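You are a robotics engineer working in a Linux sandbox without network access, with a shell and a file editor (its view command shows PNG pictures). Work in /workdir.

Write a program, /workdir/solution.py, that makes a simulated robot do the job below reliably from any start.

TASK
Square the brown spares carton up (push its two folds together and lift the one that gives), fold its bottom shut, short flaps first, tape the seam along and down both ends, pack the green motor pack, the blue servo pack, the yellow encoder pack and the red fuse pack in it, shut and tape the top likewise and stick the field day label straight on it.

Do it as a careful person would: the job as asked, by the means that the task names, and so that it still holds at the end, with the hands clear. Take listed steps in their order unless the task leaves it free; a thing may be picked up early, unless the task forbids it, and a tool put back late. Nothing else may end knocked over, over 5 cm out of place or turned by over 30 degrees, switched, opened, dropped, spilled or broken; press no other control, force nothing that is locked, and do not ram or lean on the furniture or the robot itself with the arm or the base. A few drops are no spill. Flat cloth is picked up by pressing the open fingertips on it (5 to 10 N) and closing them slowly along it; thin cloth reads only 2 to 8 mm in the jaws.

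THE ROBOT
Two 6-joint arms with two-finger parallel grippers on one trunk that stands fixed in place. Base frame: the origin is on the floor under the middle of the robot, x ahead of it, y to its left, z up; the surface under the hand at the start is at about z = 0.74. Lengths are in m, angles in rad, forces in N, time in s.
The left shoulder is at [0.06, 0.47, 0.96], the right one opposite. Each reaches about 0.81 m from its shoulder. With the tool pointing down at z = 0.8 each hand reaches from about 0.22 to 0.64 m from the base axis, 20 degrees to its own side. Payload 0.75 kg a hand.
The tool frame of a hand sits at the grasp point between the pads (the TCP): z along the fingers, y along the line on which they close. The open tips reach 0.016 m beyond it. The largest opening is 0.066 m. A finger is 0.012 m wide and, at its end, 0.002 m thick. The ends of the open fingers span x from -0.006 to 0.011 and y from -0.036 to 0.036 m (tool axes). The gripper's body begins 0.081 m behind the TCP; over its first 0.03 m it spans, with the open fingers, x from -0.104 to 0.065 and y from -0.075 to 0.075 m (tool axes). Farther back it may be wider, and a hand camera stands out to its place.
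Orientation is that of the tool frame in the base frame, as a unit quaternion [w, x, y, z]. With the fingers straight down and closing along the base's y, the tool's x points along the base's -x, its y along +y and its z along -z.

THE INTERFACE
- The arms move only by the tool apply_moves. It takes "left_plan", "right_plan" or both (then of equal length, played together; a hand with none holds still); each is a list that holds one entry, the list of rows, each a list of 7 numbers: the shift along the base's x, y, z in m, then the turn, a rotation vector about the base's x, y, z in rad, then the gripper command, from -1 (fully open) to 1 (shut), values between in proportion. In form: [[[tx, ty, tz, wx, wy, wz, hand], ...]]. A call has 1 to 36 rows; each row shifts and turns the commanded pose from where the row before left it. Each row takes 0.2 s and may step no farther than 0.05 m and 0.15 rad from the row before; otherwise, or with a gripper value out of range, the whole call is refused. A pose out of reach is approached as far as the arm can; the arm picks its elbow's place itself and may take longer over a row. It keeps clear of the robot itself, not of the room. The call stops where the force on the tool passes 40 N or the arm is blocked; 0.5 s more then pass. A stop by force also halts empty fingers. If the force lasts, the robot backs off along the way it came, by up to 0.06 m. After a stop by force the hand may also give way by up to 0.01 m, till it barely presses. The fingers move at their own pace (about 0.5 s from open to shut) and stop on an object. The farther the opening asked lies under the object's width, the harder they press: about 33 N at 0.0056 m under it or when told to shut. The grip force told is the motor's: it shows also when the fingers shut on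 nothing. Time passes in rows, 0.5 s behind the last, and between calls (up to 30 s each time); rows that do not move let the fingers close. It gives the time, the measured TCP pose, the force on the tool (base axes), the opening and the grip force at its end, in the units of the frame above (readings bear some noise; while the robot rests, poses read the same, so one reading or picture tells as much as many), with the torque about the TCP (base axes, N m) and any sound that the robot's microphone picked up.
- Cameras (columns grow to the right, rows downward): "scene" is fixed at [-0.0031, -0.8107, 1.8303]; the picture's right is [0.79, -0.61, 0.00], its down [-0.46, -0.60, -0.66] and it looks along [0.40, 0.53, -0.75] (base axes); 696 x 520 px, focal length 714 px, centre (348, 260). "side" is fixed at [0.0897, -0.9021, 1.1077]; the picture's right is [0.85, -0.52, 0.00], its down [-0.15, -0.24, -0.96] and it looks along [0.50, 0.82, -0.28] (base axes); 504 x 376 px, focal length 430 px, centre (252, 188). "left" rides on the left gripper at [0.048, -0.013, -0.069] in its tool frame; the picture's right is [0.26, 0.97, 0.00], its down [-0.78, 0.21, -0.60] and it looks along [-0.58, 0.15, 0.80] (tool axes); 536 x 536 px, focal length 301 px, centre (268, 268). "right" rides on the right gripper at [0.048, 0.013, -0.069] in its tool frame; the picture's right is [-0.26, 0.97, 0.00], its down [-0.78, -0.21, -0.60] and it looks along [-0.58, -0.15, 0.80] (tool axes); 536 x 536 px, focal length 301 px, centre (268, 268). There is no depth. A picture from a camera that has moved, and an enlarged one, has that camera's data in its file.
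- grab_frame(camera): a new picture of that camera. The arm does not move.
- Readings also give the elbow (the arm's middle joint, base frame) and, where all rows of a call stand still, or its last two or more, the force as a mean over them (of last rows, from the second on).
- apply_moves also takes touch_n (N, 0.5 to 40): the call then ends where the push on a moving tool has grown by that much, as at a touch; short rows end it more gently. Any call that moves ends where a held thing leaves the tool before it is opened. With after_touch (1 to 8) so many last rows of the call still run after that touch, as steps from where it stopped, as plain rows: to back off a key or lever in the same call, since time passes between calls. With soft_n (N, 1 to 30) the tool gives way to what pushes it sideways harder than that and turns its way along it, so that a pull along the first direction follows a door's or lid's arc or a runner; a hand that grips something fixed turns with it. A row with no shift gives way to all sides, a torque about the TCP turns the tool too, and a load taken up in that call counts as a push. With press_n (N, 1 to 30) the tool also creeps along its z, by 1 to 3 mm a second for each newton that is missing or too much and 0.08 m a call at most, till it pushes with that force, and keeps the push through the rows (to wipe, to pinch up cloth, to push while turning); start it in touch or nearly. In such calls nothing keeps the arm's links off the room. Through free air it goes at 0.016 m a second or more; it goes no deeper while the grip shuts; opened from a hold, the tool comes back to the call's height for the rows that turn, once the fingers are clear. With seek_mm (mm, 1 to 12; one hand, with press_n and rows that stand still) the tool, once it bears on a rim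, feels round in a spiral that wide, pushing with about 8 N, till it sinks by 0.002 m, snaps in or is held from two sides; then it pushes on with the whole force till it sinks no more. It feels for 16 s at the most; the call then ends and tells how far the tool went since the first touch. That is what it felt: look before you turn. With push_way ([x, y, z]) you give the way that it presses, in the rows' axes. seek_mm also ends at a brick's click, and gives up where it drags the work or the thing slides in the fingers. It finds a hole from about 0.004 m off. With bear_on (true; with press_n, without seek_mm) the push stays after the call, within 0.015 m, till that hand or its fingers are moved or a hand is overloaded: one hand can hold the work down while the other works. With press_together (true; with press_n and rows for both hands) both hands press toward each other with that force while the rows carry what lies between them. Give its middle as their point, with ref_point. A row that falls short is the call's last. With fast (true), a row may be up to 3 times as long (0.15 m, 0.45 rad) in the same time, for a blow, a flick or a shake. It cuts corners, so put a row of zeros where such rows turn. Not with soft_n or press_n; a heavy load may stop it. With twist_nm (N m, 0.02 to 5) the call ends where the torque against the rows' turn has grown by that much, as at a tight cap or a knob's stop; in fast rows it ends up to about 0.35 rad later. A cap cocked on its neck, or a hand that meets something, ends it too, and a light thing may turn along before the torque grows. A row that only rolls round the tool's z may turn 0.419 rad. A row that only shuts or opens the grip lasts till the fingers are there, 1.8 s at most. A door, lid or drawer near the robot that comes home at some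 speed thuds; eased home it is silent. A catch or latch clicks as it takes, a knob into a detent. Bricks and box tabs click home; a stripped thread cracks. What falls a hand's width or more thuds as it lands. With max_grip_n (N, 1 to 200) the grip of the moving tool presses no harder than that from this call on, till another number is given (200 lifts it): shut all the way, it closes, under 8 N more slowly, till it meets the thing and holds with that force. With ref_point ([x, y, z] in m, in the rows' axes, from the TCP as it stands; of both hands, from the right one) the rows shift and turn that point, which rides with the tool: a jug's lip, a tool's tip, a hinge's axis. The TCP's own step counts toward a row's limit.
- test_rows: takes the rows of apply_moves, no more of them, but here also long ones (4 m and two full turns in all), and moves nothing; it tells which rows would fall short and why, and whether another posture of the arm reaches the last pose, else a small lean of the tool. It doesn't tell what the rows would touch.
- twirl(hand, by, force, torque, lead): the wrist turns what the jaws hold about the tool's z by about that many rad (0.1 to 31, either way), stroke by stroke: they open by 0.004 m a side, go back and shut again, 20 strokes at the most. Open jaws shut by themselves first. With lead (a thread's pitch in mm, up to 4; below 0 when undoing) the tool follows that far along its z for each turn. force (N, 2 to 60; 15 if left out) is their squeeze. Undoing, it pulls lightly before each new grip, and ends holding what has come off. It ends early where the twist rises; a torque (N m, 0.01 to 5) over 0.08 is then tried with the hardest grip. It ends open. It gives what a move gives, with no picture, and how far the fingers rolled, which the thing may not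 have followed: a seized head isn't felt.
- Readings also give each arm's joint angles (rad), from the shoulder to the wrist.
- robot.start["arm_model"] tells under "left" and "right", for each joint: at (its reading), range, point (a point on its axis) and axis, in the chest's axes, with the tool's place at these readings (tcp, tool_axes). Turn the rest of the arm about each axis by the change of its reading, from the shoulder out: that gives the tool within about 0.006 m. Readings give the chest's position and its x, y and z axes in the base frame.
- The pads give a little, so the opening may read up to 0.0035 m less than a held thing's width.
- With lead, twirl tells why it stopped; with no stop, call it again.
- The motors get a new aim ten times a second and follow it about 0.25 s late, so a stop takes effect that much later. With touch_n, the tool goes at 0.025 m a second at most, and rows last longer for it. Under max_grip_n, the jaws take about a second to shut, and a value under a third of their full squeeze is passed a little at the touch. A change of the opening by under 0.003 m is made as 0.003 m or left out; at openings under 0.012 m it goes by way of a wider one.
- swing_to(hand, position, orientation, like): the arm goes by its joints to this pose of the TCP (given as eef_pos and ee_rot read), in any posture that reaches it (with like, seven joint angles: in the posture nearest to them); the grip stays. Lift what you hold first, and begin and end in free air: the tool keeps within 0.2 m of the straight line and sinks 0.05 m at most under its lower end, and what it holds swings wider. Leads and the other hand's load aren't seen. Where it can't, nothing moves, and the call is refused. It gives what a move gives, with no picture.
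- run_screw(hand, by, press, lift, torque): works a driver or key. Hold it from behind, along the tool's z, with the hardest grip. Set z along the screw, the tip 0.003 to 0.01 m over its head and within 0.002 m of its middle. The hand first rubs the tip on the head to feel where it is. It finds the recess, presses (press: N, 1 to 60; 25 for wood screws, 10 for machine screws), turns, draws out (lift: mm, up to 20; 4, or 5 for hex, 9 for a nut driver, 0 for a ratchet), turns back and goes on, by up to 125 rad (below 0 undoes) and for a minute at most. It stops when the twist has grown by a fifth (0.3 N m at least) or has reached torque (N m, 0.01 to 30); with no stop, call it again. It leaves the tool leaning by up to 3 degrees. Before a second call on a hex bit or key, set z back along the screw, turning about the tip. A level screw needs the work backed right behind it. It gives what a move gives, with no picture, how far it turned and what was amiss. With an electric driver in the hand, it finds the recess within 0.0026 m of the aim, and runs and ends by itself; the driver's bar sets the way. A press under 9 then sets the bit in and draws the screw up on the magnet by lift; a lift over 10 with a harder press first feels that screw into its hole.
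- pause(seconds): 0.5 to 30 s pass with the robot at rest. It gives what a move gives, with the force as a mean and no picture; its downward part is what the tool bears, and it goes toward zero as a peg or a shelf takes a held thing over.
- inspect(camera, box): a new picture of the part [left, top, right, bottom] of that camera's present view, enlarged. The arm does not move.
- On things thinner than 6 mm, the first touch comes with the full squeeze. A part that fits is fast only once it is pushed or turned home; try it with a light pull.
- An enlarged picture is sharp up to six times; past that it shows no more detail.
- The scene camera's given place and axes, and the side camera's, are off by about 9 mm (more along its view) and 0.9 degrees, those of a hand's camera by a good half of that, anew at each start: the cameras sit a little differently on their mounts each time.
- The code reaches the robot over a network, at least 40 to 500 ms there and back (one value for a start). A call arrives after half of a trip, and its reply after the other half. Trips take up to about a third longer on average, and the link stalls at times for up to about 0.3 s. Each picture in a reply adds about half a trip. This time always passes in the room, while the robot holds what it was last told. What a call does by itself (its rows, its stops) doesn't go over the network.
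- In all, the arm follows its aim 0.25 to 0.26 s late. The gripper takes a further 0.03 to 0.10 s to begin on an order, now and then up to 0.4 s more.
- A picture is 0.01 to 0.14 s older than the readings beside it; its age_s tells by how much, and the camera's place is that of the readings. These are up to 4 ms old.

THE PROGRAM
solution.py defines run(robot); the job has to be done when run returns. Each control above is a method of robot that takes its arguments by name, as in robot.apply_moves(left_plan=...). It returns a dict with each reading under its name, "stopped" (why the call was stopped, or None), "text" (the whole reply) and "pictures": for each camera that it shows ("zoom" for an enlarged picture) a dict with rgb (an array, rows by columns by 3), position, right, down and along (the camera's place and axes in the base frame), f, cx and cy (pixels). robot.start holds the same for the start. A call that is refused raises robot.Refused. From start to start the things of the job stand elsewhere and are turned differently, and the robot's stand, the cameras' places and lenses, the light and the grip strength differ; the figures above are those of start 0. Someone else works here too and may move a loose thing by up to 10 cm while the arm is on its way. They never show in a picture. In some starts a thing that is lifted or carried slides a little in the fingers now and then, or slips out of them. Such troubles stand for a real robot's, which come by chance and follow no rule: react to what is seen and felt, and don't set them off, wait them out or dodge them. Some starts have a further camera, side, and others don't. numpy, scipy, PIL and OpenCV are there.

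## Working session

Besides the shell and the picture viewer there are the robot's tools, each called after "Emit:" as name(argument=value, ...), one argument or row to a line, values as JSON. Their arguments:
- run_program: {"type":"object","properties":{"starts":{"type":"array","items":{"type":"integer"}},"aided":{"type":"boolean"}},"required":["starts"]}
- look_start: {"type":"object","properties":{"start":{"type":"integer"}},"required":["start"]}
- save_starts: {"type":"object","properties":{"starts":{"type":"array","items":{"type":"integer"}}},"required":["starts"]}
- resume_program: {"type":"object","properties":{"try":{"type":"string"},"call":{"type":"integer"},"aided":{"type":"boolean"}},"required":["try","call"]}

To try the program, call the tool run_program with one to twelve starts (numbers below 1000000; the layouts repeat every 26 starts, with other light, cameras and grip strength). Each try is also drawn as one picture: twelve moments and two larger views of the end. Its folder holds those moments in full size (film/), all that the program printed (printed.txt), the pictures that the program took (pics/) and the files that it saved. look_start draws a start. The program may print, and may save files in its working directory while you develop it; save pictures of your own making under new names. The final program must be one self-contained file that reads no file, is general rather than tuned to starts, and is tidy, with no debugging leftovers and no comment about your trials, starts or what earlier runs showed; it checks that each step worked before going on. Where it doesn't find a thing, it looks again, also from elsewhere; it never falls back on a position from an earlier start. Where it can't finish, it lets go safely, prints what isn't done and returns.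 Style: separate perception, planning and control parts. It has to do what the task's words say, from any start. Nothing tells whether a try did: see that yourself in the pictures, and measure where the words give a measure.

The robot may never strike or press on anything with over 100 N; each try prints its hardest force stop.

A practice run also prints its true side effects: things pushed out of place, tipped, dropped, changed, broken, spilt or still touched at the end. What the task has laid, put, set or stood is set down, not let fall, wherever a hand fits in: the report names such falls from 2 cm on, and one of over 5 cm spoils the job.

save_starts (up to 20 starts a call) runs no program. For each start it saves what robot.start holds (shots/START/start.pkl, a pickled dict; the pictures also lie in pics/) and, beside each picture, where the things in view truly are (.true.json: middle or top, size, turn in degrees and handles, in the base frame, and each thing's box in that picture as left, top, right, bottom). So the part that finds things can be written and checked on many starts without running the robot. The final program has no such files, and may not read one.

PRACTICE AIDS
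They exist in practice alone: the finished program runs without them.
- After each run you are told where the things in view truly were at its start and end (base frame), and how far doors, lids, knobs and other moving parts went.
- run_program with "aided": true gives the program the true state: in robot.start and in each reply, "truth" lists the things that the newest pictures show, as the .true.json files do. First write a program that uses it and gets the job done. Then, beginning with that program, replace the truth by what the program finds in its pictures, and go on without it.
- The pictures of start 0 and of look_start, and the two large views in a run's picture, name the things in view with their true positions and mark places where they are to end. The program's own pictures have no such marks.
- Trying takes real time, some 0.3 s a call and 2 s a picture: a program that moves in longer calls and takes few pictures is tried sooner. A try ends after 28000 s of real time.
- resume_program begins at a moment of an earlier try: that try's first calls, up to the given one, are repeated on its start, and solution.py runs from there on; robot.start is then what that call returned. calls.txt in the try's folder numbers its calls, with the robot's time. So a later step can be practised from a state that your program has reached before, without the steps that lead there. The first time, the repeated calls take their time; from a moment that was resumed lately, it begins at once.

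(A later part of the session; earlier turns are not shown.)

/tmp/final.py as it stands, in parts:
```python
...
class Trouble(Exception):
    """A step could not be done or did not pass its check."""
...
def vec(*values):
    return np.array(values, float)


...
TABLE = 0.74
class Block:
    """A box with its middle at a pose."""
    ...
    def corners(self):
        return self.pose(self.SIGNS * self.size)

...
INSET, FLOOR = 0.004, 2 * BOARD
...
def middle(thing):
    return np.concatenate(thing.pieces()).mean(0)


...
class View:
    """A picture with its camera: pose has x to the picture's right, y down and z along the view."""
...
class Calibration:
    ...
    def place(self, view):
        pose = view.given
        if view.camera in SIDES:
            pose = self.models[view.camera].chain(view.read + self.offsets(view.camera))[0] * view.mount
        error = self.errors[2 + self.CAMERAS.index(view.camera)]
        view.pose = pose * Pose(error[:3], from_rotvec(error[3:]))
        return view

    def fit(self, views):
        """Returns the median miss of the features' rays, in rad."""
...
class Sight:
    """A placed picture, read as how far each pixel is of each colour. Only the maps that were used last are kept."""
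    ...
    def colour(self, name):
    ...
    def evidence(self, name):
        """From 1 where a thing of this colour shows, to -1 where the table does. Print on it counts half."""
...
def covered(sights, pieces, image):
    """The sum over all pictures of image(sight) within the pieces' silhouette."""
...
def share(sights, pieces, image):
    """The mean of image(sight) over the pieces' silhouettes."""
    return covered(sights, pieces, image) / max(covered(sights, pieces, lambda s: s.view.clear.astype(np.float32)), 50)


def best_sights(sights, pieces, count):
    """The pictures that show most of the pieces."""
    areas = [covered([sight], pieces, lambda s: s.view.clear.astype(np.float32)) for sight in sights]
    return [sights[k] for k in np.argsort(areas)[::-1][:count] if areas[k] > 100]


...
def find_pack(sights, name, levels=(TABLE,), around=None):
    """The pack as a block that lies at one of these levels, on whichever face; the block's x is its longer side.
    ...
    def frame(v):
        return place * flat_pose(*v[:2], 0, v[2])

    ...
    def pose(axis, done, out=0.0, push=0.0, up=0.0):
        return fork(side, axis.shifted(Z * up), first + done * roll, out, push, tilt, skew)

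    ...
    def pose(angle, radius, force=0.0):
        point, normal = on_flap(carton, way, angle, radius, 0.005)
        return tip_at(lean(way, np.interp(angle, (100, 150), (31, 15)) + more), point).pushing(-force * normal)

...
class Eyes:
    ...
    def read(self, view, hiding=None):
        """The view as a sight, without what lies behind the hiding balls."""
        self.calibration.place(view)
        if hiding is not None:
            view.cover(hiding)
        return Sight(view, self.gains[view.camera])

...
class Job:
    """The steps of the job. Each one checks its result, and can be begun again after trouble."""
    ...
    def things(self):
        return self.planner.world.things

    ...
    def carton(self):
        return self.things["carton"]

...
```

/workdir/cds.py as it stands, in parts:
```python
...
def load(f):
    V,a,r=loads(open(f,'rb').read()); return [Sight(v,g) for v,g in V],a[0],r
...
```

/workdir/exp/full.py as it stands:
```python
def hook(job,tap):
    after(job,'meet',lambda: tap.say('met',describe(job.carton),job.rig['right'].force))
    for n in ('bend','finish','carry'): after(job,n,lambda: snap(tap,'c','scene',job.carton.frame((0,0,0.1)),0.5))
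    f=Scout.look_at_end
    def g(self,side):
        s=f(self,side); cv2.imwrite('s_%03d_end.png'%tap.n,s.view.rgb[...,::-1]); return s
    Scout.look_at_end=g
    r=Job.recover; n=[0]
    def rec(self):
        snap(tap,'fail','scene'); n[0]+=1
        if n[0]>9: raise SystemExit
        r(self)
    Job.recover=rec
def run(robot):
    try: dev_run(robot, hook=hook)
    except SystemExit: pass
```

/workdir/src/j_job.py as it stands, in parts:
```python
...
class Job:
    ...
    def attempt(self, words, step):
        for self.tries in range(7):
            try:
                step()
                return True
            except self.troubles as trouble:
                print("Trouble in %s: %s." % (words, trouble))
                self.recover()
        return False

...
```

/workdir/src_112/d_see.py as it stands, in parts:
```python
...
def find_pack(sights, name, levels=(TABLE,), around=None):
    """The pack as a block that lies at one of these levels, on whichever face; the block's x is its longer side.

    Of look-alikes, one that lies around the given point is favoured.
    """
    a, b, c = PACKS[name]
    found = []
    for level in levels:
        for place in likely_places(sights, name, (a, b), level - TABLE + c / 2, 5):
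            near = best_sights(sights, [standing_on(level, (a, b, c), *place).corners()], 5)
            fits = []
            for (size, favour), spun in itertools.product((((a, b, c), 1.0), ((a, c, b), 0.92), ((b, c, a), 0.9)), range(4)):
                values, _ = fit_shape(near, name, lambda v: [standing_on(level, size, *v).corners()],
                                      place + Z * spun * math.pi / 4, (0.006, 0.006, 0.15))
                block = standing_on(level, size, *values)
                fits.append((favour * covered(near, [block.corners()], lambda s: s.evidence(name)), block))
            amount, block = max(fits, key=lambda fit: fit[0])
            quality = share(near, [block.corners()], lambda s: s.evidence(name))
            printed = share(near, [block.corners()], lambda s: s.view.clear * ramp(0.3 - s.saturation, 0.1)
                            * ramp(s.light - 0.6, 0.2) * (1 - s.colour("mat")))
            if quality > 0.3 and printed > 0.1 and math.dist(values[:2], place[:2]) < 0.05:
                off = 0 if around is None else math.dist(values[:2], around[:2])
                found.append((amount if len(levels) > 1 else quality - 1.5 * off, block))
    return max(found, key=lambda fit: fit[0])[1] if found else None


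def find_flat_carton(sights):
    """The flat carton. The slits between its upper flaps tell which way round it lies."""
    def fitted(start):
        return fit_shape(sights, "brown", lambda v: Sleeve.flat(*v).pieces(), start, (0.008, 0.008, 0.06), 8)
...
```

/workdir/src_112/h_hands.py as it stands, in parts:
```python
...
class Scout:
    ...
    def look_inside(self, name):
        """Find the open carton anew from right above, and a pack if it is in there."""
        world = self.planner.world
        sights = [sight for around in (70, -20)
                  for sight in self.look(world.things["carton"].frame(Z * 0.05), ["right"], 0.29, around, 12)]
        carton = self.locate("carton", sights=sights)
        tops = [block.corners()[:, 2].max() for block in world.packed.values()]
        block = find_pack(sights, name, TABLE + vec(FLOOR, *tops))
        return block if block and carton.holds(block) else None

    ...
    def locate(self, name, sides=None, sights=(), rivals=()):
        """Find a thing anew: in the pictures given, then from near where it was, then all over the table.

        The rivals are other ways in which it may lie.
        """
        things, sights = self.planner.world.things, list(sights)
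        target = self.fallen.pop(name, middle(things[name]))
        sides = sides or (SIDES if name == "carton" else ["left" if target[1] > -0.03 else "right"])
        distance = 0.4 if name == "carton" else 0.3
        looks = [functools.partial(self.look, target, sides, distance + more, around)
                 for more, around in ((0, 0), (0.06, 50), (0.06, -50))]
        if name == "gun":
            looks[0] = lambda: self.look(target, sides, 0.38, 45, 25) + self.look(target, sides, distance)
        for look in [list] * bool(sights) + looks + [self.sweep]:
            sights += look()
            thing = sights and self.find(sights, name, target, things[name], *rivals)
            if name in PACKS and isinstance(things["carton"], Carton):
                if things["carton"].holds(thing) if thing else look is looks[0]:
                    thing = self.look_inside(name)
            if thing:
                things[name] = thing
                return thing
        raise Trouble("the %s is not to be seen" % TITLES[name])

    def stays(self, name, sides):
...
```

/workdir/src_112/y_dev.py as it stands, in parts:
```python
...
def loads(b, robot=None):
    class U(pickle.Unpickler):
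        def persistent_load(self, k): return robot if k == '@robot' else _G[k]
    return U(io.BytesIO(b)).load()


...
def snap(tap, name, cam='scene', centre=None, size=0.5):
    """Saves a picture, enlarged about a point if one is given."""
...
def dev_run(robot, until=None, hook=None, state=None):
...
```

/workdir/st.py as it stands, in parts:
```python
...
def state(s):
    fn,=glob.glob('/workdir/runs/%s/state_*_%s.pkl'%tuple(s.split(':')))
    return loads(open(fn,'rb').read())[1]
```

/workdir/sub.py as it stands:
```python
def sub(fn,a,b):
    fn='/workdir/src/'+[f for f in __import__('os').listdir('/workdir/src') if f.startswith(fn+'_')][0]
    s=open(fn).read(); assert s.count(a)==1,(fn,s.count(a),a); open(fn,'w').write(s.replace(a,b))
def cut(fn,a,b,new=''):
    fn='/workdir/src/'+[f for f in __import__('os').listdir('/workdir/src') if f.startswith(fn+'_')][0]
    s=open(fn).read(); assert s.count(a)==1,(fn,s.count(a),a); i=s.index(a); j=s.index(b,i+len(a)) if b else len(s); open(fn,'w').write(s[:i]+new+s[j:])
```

View /workdir/v/a.png

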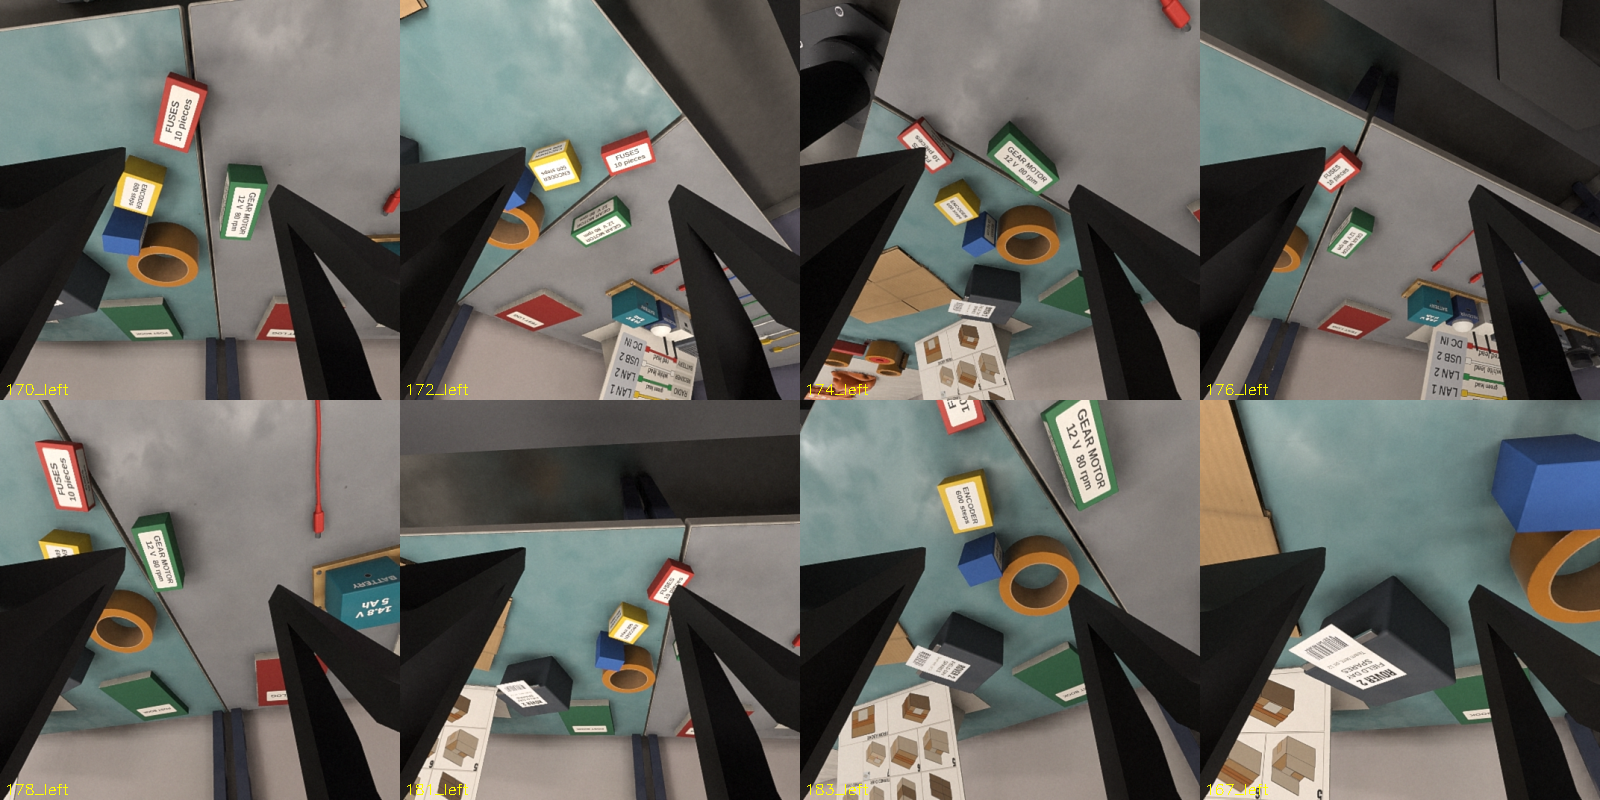

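```bash
cd /workdir && cat > /tmp/ed.py <<'E'
from sub import *
sub('d','''    Of look-alikes, one that lies around the given point is favoured.
''','''    Its print tells it from look-alikes, and so does lying around the given point. There a pack that has tumbled may
    show no print, if its colour fills its outline and ends with it.
''')
sub('d','''            if quality > 0.3 and printed > 0.1 and math.dist(values[:2], place[:2]) < 0.05:
                off = 0 if around is None else math.dist(values[:2], around[:2])
                found.append((amount if len(levels) > 1 else quality - 1.5 * off, block))
    return max(found, key=lambda fit: fit[0])[1] if found else None
''','''            off = 0 if around is None else math.dist(values[:2], around[:2])
            within, nearby = (covered(near, [Block(block.pose, block.size + more).corners()], lambda s: s.colour(name))
                              for more in (0, 0.03))
            plain = around is not None and off < 0.25 and quality > 0.6 and nearby < 1.4 * within
            if quality > 0.3 and (printed > 0.1 or plain) and math.dist(values[:2], place[:2]) < 0.05:
                found.append((printed > 0.1, amount if len(levels) > 1 else quality - 1.5 * off, block))
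    return max(found, key=lambda fit: fit[:2])[2] if found else None
''')
sub('h','''TABLE + vec(FLOOR, *tops))''','''TABLE + vec(FLOOR, *tops), carton.frame.p)''')
sub('h','''self.fallen.pop(name, middle(things[name]))''','''self.fallen.get(name, middle(things[name]))''')
sub('h','''                things[name] = thing
                return thing
        raise Trouble("the %s is not''','''                things[name] = thing
                self.fallen.pop(name, None)
                return thing
        raise Trouble("the %s is not''')
sub('j','for self.tries in range(7):','for self.tries in range(10):')
E
PYTHONPATH=. python3 /tmp/ed.py; cat src/y_dev.py | sed -n 1,200p | grep -n "def dev_run" -A48; cat exp/a.py | head -50
```

```text
121:def dev_run(robot, until=None, hook=None, state=None):
122-    tap = Tap(robot); first = 0
123-    if isinstance(state, dict): state = state[int(os.getcwd().split('start')[-1])]
124-    if state:
125-        fn, = glob.glob('/workdir/runs/%s_start*/state_*_%s.pkl' % tuple(state.split(':'))) if '_' not in state else glob.glob('/workdir/runs/%s/state_*_%s.pkl' % tuple(state.split(':')))
126-        first, job, tap.cams, tap.n, truth, last = loads(open(fn, 'rb').read(), tap); tap.truth = {**truth, **tap.truth}; tap.last = last
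127-        if not hasattr(job.planner.world, 'packed'): job.planner.world.packed = job.packed; first = first - (first > 4) - (first > 13)
128-    else:
129-        tap.cams = {c: {k: v for k, v in p.items() if k != 'rgb'} for c, p in robot.start['pictures'].items()}; job = Job(tap)
130-    tap.job = job; _G['TAP'] = tap
131-
132-    def logged(name):
133-        f = _G[name]
134-        def wrapped(sights, *a):
135-            if 'pack' in name: tap.say('levels', a[1:])  if a[1:] else None
136-            t0 = time.process_time(); r = f(sights, *a)
137-            tap.say(name, a[0] if a and isinstance(a[0], str) else '', describe(r) if not isinstance(r, Pose) else (r.p, np.degrees(to_rotvec(r.R))), '%.1fs' % (time.process_time() - t0),
138-                    ('TRUE' + true_carton(tap)) if 'carton' in name or 'sleeve' in name else '')
139-            if len(sights) < (20 if 'gun' in name else 8): open('f_%03d_%s.pkl' % (tap.n, name), 'wb').write(dumps(([(s.view, job.eyes.gains[s.view.camera]) for s in sights], a, r)))
140-            return r
141-        _G[name] = wrapped
142-    for name in [n for n in _G if n.startswith('find_')]: logged(name)
143-    init = Trouble.__init__
144-    def trouble(self, *a):
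145-        Exception.__init__(self, *a)
146-        if 'choose' not in [f.name for f in traceback.extract_stack()[-2:]]: tap.say('TROUBLE', *a)
147-    Trouble.__init__ = trouble
148-    now = [first]
149-    def dump():
150-        last = {k: v for k, v in tap.last.items() if k in ('time_s',)}
151-        open('state_%02d_%d.pkl' % (now[0], tap.n), 'wb').write(dumps((now[0], job, tap.cams, tap.n, tap.truth, last)))
152-    approach = Job.approach
153-    def dumping(self, *a):
154-        if not glob.glob('state_*_%d.pkl' % tap.n): dump()
155-        return approach(self, *a)
156-    Job.approach = dumping
157-    if hook and hook(job, tap): return job
158-    for i, (words, step) in enumerate(job.steps()):
159-        if i < first: continue
160-        now[0] = i
161-        for f in glob.glob('state_*_%d.pkl' % tap.n): os.remove(f)
162-        dump()
163-        if i == until: print('until', tap.n, tap.last['time_s']); return job
164-        tap.say('STEP', i, words, tap.n)
165-        if not job.attempt(words, step): print('FAILED at', i, tap.n); return job
166-    print('done', tap.n, tap.last['time_s'])
167-    return job
exec(open('/workdir/exp/full.py').read().split('def run(')[0])
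S=int(os.getcwd().split('start')[-1])
def hook2(job,tap):
    hook(job,tap)
    if S==65:
        f=Planner.turning_over
        def g(self,carton,upright):
            if job.tries==0: return self.rolling(carton, upright.frame.shifted(Z*(SIDE+0.003)), (90,-90), hold=0.074)
            return f(self,carton,upright)
        Planner.turning_over=g
    if S==64:
        b=Job.bend
        def bend(self,bending,*a):
            if bending is folding_short and not self.tries:
                def one(carton,side,more):
                    return folding_short(carton.bent([1],rad(50)),side,more) if side=='left' else folding_short(carton.bent([1],rad(50)),side,more)[:11]+folding_short(carton.bent([1],rad(50)),side,more)[1:2]*10+folding_short(carton,side,more)[:1]
                return b(self,one,*a)
            return b(self,bending,*a)
        Job.bend=bend
def run(robot):
    try: dev_run(robot, until={55:6,63:7,69:7,65:7,64:5,68:4,72:4,71:9}.get(S), hook=hook2)
    except SystemExit: pass
```

```bash
cd /workdir && cat st.py | head -20; cat > t80.py <<'E'
exec(open('st.py').read())
import random
fs=glob.glob('runs/11[12]_start*/f_*find_pack.pkl'); random.seed(1); random.shuffle(fs)
out=[]
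for f in fs[:40]:
    vs,a,r=loads(open(f,'rb').read(),None)
    if r is None: continue
    S=[Sight(v,g) for v,g in vs]; name=a[0]
    near=best_sights(S,[r.corners()],5)
    w,n=(covered(near,[Block(r.pose,r.size+m).corners()],lambda s:s.colour(name)) for m in (0,0.03))
    out.append((name,round(n/w,2),round(share(near,[r.corners()],lambda s:s.evidence(name)),2),len(a[1])))
print(out)
E
timeout 100 python3 t80.py
```

```text
exec(open('lib.py').read())
import sys,time
class Refused(Exception): pass
def state(s):
    fn,=glob.glob('/workdir/runs/%s/state_*_%s.pkl'%tuple(s.split(':')))
    return loads(open(fn,'rb').read())[1]
[('blue', 1.0, 0.65, 1), ('yellow', 1.0, 0.69, 1), ('blue', 1.0, 0.66, 1), ('green', 1.0, 0.64, 1), ('red', 1.0, 0.7, 1), ('yellow', 1.01, 0.71, 1), ('green', 1.0, 0.68, 1), ('blue', 1.13, 0.81, 1), ('green', 1.0, 0.59, 1), ('red', 1.0, 0.61, 1), ('blue', 1.0, 0.7, 1), ('green', 1.0, 0.68, 1), ('red', 1.02, 0.66, 4), ('green', 1.0, 0.68, 1), ('blue', 1.0, 0.7, 1), ('blue', 1.0, 0.75, 1), ('red', 1.02, 0.65, 4), ('blue', 1.0, 0.61, 2), ('blue', 1.04, 0.78, 1), ('green', 1.01, 0.68, 1), ('blue', 1.01, 0.82, 1), ('blue', 1.0, 0.64, 1), ('blue', 1.03, 0.72, 1), ('yellow', 1.01, 0.63, 3), ('blue', 1.01, 0.7, 1), ('blue', 1.0, 0.68, 1), ('blue', 1.02, 0.71, 1), ('yellow', 1.0, 0.71, 1), ('green', 1.03, 0.7, 1), ('red', 1.0, 0.68, 1), ('green', 1.0, 0.65, 1), ('red', 1.0, 0.68, 1), ('blue', 1.0, 0.78, 1), ('yellow', 1.0, 0.71, 1), ('blue', 1.0, 0.67, 1), ('yellow', 1.0, 0.64, 1), ('green', 1.0, 0.65, 1), ('green', 1.0, 0.67, 1), ('red', 1.0, 0.68, 1), ('green', 1.01, 0.67, 1)]
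```

```bash
cd /workdir && sed -i 's/nearby < 1.4 \* within/nearby < 1.25 * within/' src/d_see.py && cat > exp/b.py <<'E'
exec(open('/workdir/exp/full.py').read().split('def run(')[0])
S=int(os.getcwd().split('start')[-1])
def hook2(job,tap):
    hook(job,tap)
    f=Job.press_top_fold
    def g(self,frame):
        snap(tap,'top','scene',frame((0,0,0.08)),0.5)
        try: return f(self,frame)
        finally: snap(tap,'top2','scene',frame((0,0,0.08)),0.5)
    if S==82: Job.press_top_fold=g
def run(robot):
    try: dev_run(robot, until={76:13,82:3}.get(S), hook=hook2)
    except SystemExit: pass
E
./mk.sh exp/b.py
```

```text
(no output)
```

Emit:
run_program(
  starts=[76,82],
)

```text
start 76: the program ran to its end; ended at 1098 s after 720 calls; force stops 0; side effects: none; picture: runs/114_start76/film.png
truly, at the start (base frame, m): brown spares carton middle [0.484, -0.228, 0.742], turned -121.0 degrees; green motor pack middle [0.374, 0.03, 0.76], turned -94.0 degrees; brown spares carton inside top [0.446, -0.205, 0.818], turned -121.0 degrees; blue servo pack middle [0.451, 0.077, 0.757], turned 84.0 degrees; yellow encoder pack middle [0.443, 0.164, 0.759], turned -89.0 degrees; red fuse pack middle [0.339, 0.148, 0.752], turned 55.0 degrees; field day label middle [0.593, 0.065, 0.815], turned -72.0 degrees; brown spares carton back wall middle [0.408, -0.357, 0.751], turned to 178.0 degrees (shut 90.0, open 0.0); brown spares carton back bottom flap middle [0.331, -0.311, 0.751], turned to 0.0 degrees (shut 90.0, open 0.0); brown spares carton front bottom flap middle [0.408, -0.182, 0.742], turned to 0.0 degrees (shut 90.0, open 0.0); brown spares carton left wall middle [0.502, -0.198, 0.748], turned to 2.0 degrees (shut 90.0, open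 0.0); brown spares carton left bottom flap middle [0.429, -0.154, 0.748], turned to 0.0 degrees (shut 90.0, open 0.0); brown spares carton right wall middle [0.389, -0.387, 0.744], turned to 2.0 degrees (shut 90.0, open 0.0); brown spares carton right bottom flap middle [0.317, -0.343, 0.744], turned to -0.0 degrees (shut 90.0, open 0.0); brown spares carton back top flap middle [0.484, -0.402, 0.751], turned to 0.0 degrees (shut 90.0, open 0.0); brown spares carton front top flap middle [0.561, -0.273, 0.742], turned to 0.0 degrees (shut 90.0, open 0.0)
truly, at the end (base frame, m): brown spares carton middle [0.455, -0.127, 0.792], turned -57.0 degrees; green motor pack middle [0.418, -0.148, 0.767], turned -58.0 degrees; brown spares carton inside top [0.39, -0.169, 0.748], turned -57.0 degrees; blue servo pack middle [0.361, -0.184, 0.76], turned 121.0 degrees; yellow encoder pack middle [0.363, -0.185, 0.796], turned 32.0 degrees; red fuse pack middle [0.422, -0.147, 0.799], turned -149.0 degrees; field day label middle [0.593, 0.065, 0.815], turned -72.0 degrees; brown spares carton back top flap middle [0.348, -0.19, 0.866], turned to 52.8 degrees (shut 90.0, open 0.0); brown spares carton left top flap middle [0.347, -0.106, 0.837], turned to 93.6 degrees (shut 90.0, open 0.0); brown spares carton left wall middle [0.327, -0.073, 0.792], turned to 92.2 degrees (shut 90.0, open 0.0); brown spares carton front top flap middle [0.429, -0.144, 0.867], turned to 52.0 degrees (shut 90.0, open 0.0); brown spares carton right top flap middle [0.431, -0.228, 0.837], turned to 93.7 degrees (shut 90.0, open 0.0); brown spares carton back wall middle [0.323, -0.206, 0.792], turned to 87.8 degrees (shut 90.0, open 0.0); brown spares carton left bottom flap middle [0.347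, -0.106, 0.745], turned to 89.7 degrees (shut 90.0, open 0.0); brown spares carton right wall middle [0.45, -0.26, 0.792], turned to 92.2 degrees (shut 90.0, open 0.0); brown spares carton back bottom flap middle [0.355, -0.185, 0.742], turned to 90.0 degrees (shut 90.0, open 0.0)
truly, parts that move: brown spares carton back wall turns from 90 (shut) to 0 (open) degrees: 178 at the start, 45 to 178 on the way, 87.8 at the end; brown spares carton back bottom flap turns from 90 (shut) to 0 (open) degrees: 0 at the start, -37.7 to 90.4 on the way, 90 at the end; brown spares carton front bottom flap turns from 90 (shut) to 0 (open) degrees: 0 at the start, -23.9 to 90.4 on the way, 90 at the end; brown spares carton left wall turns from 90 (shut) to 0 (open) degrees: 2 at the start, 2 to 135 on the way, 92.2 at the end; brown spares carton left bottom flap turns from 90 (shut) to 0 (open) degrees: 0 at the start, 0 to 152.8 on the way, 89.7 at the end; brown spares carton right wall turns from 90 (shut) to 0 (open) degrees: 2 at the start, 2 to 135 on the way, 92.2 at the end; brown spares carton right bottom flap turns from 90 (shut) to 0 (open) degrees: -0 at the start, -0 to 155.3 on the way, 89.8 at the end; brown spares carton back top flap turns from 90 (shut) to 0 (open) degrees: 0 at the start, -89.8 to 90.4 on the way, 52.8 at the end
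Trouble in packing the blue pack: the hand doesn't get down to the blue pack.
until 720 1097.3

start 82: the program ran to its end; ended at 464 s after 277 calls; force stops 0; side effects: none; picture: runs/114_start82/film.png
truly, at the start (base frame, m): brown spares carton middle [0.477, -0.269, 0.742], turned -110.0 degrees; green motor pack middle [0.358, 0.073, 0.76], turned 117.0 degrees; brown spares carton inside top [0.435, -0.254, 0.818], turned -110.0 degrees; blue servo pack middle [0.44, -0.06, 0.757], turned 81.0 degrees; yellow encoder pack middle [0.45, 0.128, 0.759], turned 82.0 degrees; red fuse pack middle [0.325, -0.104, 0.752], turned 60.0 degrees; field day label middle [0.581, -0.025, 0.815], turned -64.0 degrees; brown spares carton front bottom flap middle [0.393, -0.239, 0.742], turned to 0.0 degrees (shut 90.0, open 0.0); brown spares carton left bottom flap middle [0.409, -0.207, 0.748], turned to 0.0 degrees (shut 90.0, open 0.0); brown spares carton back bottom flap middle [0.342, -0.38, 0.751], turned to 0.0 degrees (shut 90.0, open 0.0); brown spares carton left wall middle [0.489, -0.236, 0.748], turned to 2.0 degrees (shut 90.0, open 0.0); brown spares carton back wall middle [0.426, -0.41, 0.751], turned to 178.0 degrees (shut 90.0, open 0.0); brown spares carton right bottom flap middle [0.334, -0.415, 0.744], turned to -0.0 degrees (shut 90.0, open 0.0); brown spares carton right wall middle [0.414, -0.444, 0.744], turned to 2.0 degrees (shut 90.0, open 0.0); brown spares carton left top flap middle [0.568, -0.265, 0.748], turned to 0.0 degrees (shut 90.0, open 0.0); brown spares carton front top flap middle [0.56, -0.3, 0.742], turned to 0.0 degrees (shut 90.0, open 0.0)
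truly, at the end (base frame, m): brown spares carton middle [0.388, -0.198, 0.742], turned -84.0 degrees; green motor pack middle [0.378, 0.239, 0.76], turned 144.0 degrees; brown spares carton inside top [0.344, -0.203, 0.818], turned -84.0 degrees; blue servo pack middle [0.478, 0.3, 0.757], turned 158.0 degrees; yellow encoder pack middle [0.45, 0.128, 0.759], turned 82.0 degrees; red fuse pack middle [0.358, 0.359, 0.752], turned -21.0 degrees; field day label middle [0.581, -0.025, 0.815], turned -64.0 degrees; brown spares carton back bottom flap middle [0.3, -0.203, 0.895], turned to 0.0 degrees (shut 90.0, open 0.0); brown spares carton left bottom flap middle [0.292, -0.094, 0.819], turned to 0.3 degrees (shut 90.0, open 0.0); brown spares carton left wall middle [0.376, -0.084, 0.819], turned to 91.8 degrees (shut 90.0, open 0.0); brown spares carton back wall middle [0.388, -0.193, 0.895], turned to 88.2 degrees (shut 90.0, open 0.0); brown spares carton right bottom flap middle [0.316, -0.316, 0.819], turned to -0.0 degrees (shut 90.0, open 0.0); brown spares carton left top flap middle [0.461, -0.075, 0.819], turned to 0.0 degrees (shut 90.0, open 0.0); brown spares carton back top flap middle [0.476, -0.184, 0.895], turned to 0.4 degrees (shut 90.0, open 0.0); brown spares carton right wall middle [0.4, -0.307, 0.819], turned to 91.8 degrees (shut 90.0, open 0.0); brown spares carton right top flap middle [0.484, -0.298, 0.819], turned to -0.0 degrees (shut 90.0, open 0.0)
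truly, parts that move: brown spares carton front bottom flap turns from 90 (shut) to 0 (open) degrees: 0 at the start, 0 to 0.2 on the way, 0.2 at the end; brown spares carton left bottom flap turns from 90 (shut) to 0 (open) degrees: 0 at the start, 0 to 0.4 on the way, 0.3 at the end; brown spares carton back bottom flap turns from 90 (shut) to 0 (open) degrees: 0 at the start, 0 to 0 on the way, 0 at the end; brown spares carton left wall turns from 90 (shut) to 0 (open) degrees: 2 at the start, 2 to 135 on the way, 91.8 at the end; brown spares carton back wall turns from 90 (shut) to 0 (open) degrees: 178 at the start, 45 to 178 on the way, 88.2 at the end; brown spares carton right bottom flap turns from 90 (shut) to 0 (open) degrees: -0 at the start, -0 to -0 on the way, -0 at the end; brown spares carton right wall turns from 90 (shut) to 0 (open) degrees: 2 at the start, 2 to 135 on the way, 91.8 at the end; brown spares carton left top flap turns from 90 (shut) to 0 (open) degrees: 0 at the start, 0 to 0 on the way, 0 at the end
Trouble in squaring the carton up: stopped in row 11 (right hand): the arm was blocked; the commanded pose is now the measured one.
until 277 463.4
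```

```bash
cd /workdir; uptime; ls -la --time-style=full-iso runs/114_start76/state_*.pkl runs/114_start82/state_*.pkl runs/114_start76/film.png runs/114_start82/film.png runs/114_start76/solution.py | awk '{print $7,$9}' | sort | cut -c1-8,19- | awk 'NR%3==1'; ps aux --sort=-%cpu | head -5 | cut -c1-200; grep "^#" runs/114_start82/log.txt | cut -c1-200 | tail -12
```

```text
 02:05:28 up 22:20,  0 users,  load average: 0.02, 0.03, 0.09
00:00:00 runs/114_start76/film.png
01:38:01 runs/114_start76/state_00_0.pkl
01:39:58 runs/114_start82/state_01_48.pkl
01:41:34 runs/114_start82/state_01_80.pkl
01:42:24 runs/114_start76/state_01_96.pkl
01:43:24 runs/114_start82/state_01_134.pkl
01:44:02 runs/114_start76/state_01_143.pkl
01:44:55 runs/114_start76/state_01_174.pkl
01:45:32 runs/114_start76/state_02_194.pkl
01:46:04 runs/114_start82/state_02_207.pkl
01:47:14 runs/114_start82/state_02_245.pkl
01:48:26 runs/114_start76/state_04_279.pkl
01:50:33 runs/114_start76/state_05_346.pkl
01:53:43 runs/114_start76/state_06_416.pkl
01:55:47 runs/114_start76/state_08_475.pkl
01:57:03 runs/114_start76/state_09_514.pkl
01:58:10 runs/114_start76/state_09_552.pkl
01:59:24 runs/114_start76/state_10_593.pkl
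02:00:49 runs/114_start76/state_11_635.pkl
02:02:51 runs/114_start76/state_12_689.pkl
USER       PID %CPU %MEM    VSZ   RSS TTY      STAT START   TIME COMMAND
root         1  0.4  0.4  69356 16920 ?        S<Ll Dec25   5:41 /process_api --firecracker-init --addr 0.0.0.0:2024 --max-ws-buffer-size 32768 --block-local-connections --log-vsock-port 5002 --contro
root      3373  0.3  0.0      0     0 ?        I    Dec25   2:44 [kdamond.0]
root        51  0.0  0.0      0     0 ?        S    Dec25   1:06 [kswapd0]
# find_pack red block(0.362 0.359 159.5) h0.024 0.2s 
# find_sleeve  sleeve(0.470 -0.191 -109.7) 2 0.1s TRUE
# find_sleeve  sleeve(0.447 -0.191 -110.2) 2 0.1s TRUE
# find_sleeve  sleeve(0.430 -0.185 -82.1) 2 0.1s TRUE
# find_sleeve  sleeve(0.449 -0.168 -75.3) 2 0.2s TRUE
# find_sleeve  sleeve(0.419 -0.205 -74.7) 2 0.2s TRUE
# STEP 2 squaring the carton up 203
# find_sleeve  sleeve(0.420 -0.205 -74.7) 2 0.1s TRUE
# TROUBLE stopped in row 11 (right hand): the arm was blocked; the commanded pose is now the measured one
# find_sleeve  sleeve(0.455 -0.209 -83.2) 2 0.2s TRUE
# find_sleeve  sleeve(0.390 -0.205 -83.5) 2 0.2s TRUE
# find_sleeve  sleeve(0.391 -0.199 -83.9) 93 0.2s TRUE
```

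```bash
cd /workdir && cat src/[a-x]_*.py > /tmp/final.py && for s in 73 74 75 76 77 78 79 80 81 82 83 84; do echo -n "$s $(stat -c %y runs/113_start$s/pics/004_left.png | cut -c12-19) $(ls -t --time-style=+%T -l runs/113_start$s/pics | sed -n 2p | awk '{print $6}'); "; done; echo; cat > t81.py <<'E'
exec(open('st.py').read())
import json
from PIL import Image
J=state('114_start76:48')
for n in (170,174,181,183):
    p=json.load(open(f'runs/113_start76/pics/{n}_left.json')); p['rgb']=np.array(Image.open(f'runs/113_start76/pics/{n}_left.png').convert('RGB'))
    v=View(p,'left'); v.clear[cv2.blur(v.rgb.max(2),(3,3))<50]=0
    s=Sight(v,J.eyes.gains['left'])
    for name in ('blue','green','red','yellow'):
        b=find_pack([s],name,(TABLE,),vec(0.45,0.3,0.74))
        print(n,name,b and (b.pose.p.round(3),b.size.round(3)),end=' | ')
    print()
E
timeout 60 python3 t81.py
```

```text
73 00:00:00 00:00:00; 74 00:00:00 00:00:00; 75 00:00:00 00:00:00; 76 00:00:00 00:00:00; 77 00:00:00 00:00:00; 78 00:00:00 00:00:00; 79  00:00:00; 80  00:00:00; 81 00:00:00 00:00:00; 82 00:00:00 00:00:00; 83 00:00:00 00:00:00; 84  00:00:00; 
170 blue (array([0.541, 0.225, 0.757]), array([0.062, 0.046, 0.034])) | 170 green (array([0.5 , 0.4 , 0.76]), array([0.096, 0.042, 0.04 ])) | 170 red (array([0.374, 0.341, 0.752]), array([0.066, 0.038, 0.024])) | 170 yellow (array([0.453, 0.276, 0.759]), array([0.054, 0.048, 0.038])) | 
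174 blue (array([0.513, 0.229, 0.757]), array([0.062, 0.046, 0.034])) | 174 green (array([0.489, 0.4  , 0.76 ]), array([0.096, 0.042, 0.04 ])) | 174 red (array([0.369, 0.346, 0.752]), array([0.066, 0.038, 0.024])) | 174 yellow (array([0.447, 0.284, 0.759]), array([0.054, 0.048, 0.038])) | 
181 blue (array([0.543, 0.237, 0.771]), array([0.046, 0.034, 0.062])) | 181 green None | 181 red (array([0.39 , 0.338, 0.752]), array([0.066, 0.038, 0.024])) | 181 yellow (array([0.476, 0.274, 0.759]), array([0.054, 0.048, 0.038])) | 
183 blue (array([0.524, 0.238, 0.757]), array([0.062, 0.046, 0.034])) | 183 green (array([0.497, 0.402, 0.76 ]), array([0.096, 0.042, 0.04 ])) | 183 red (array([0.377, 0.343, 0.752]), array([0.066, 0.038, 0.024])) | 183 yellow (array([0.455, 0.28 , 0.759]), array([0.054, 0.048, 0.038])) | 
stat: cannot statx 'runs/113_start79/pics/004_left.png': No such file or directory
stat: cannot statx 'runs/113_start80/pics/004_left.png': No such file or directory
stat: cannot statx 'runs/113_start84/pics/004_left.png': No such file or directory
```

```bash
cd /workdir && cat > /tmp/ed.py <<'E'
from sub import *
sub('d','plain = around is not None and off < 0.25 and quality','plain = around is not None and len(near) > 1 and off < 0.25 and quality')
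sub('d','show no print, if its colour fills its outline and ends with it.','show no print, if in several pictures its colour fills its outline and ends with it.')
E
PYTHONPATH=. python3 /tmp/ed.py && cat src/[a-x]_*.py > solution.py && cp solution.py final_115.py && python3 -c "import solution" && diff final_113.py solution.py
```

```text
838c838,839
<     Of look-alikes, one that lies around the given point is favoured.
---
>     Its print tells it from look-alikes, and so does lying around the given point. There a pack that has tumbled may
>     show no print, if in several pictures its colour fills its outline and ends with it.
855,858c856,862
<             if quality > 0.3 and printed > 0.1 and math.dist(values[:2], place[:2]) < 0.05:
<                 off = 0 if around is None else math.dist(values[:2], around[:2])
<                 found.append((amount if len(levels) > 1 else quality - 1.5 * off, block))
<     return max(found, key=lambda fit: fit[0])[1] if found else None
---
>             off = 0 if around is None else math.dist(values[:2], around[:2])
>             within, nearby = (covered(near, [Block(block.pose, block.size + more).corners()], lambda s: s.colour(name))
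>                               for more in (0, 0.03))
>             plain = around is not None and len(near) > 1 and off < 0.25 and quality > 0.6 and nearby < 1.25 * within
>             if quality > 0.3 and (printed > 0.1 or plain) and math.dist(values[:2], place[:2]) < 0.05:
>                 found.append((printed > 0.1, amount if len(levels) > 1 else quality - 1.5 * off, block))
>     return max(found, key=lambda fit: fit[:2])[2] if found else None
2396c2400
<         block = find_pack(sights, name, TABLE + vec(FLOOR, *tops))
---
>         block = find_pack(sights, name, TABLE + vec(FLOOR, *tops), carton.frame.p)
2454c2458
<         target = self.fallen.pop(name, middle(things[name]))
---
>         target = self.fallen.get(name, middle(things[name]))
2468a2473
>                 self.fallen.pop(name, None)
2530c2535
<         for self.tries in range(7):
---
>         for self.tries in range(10):
```

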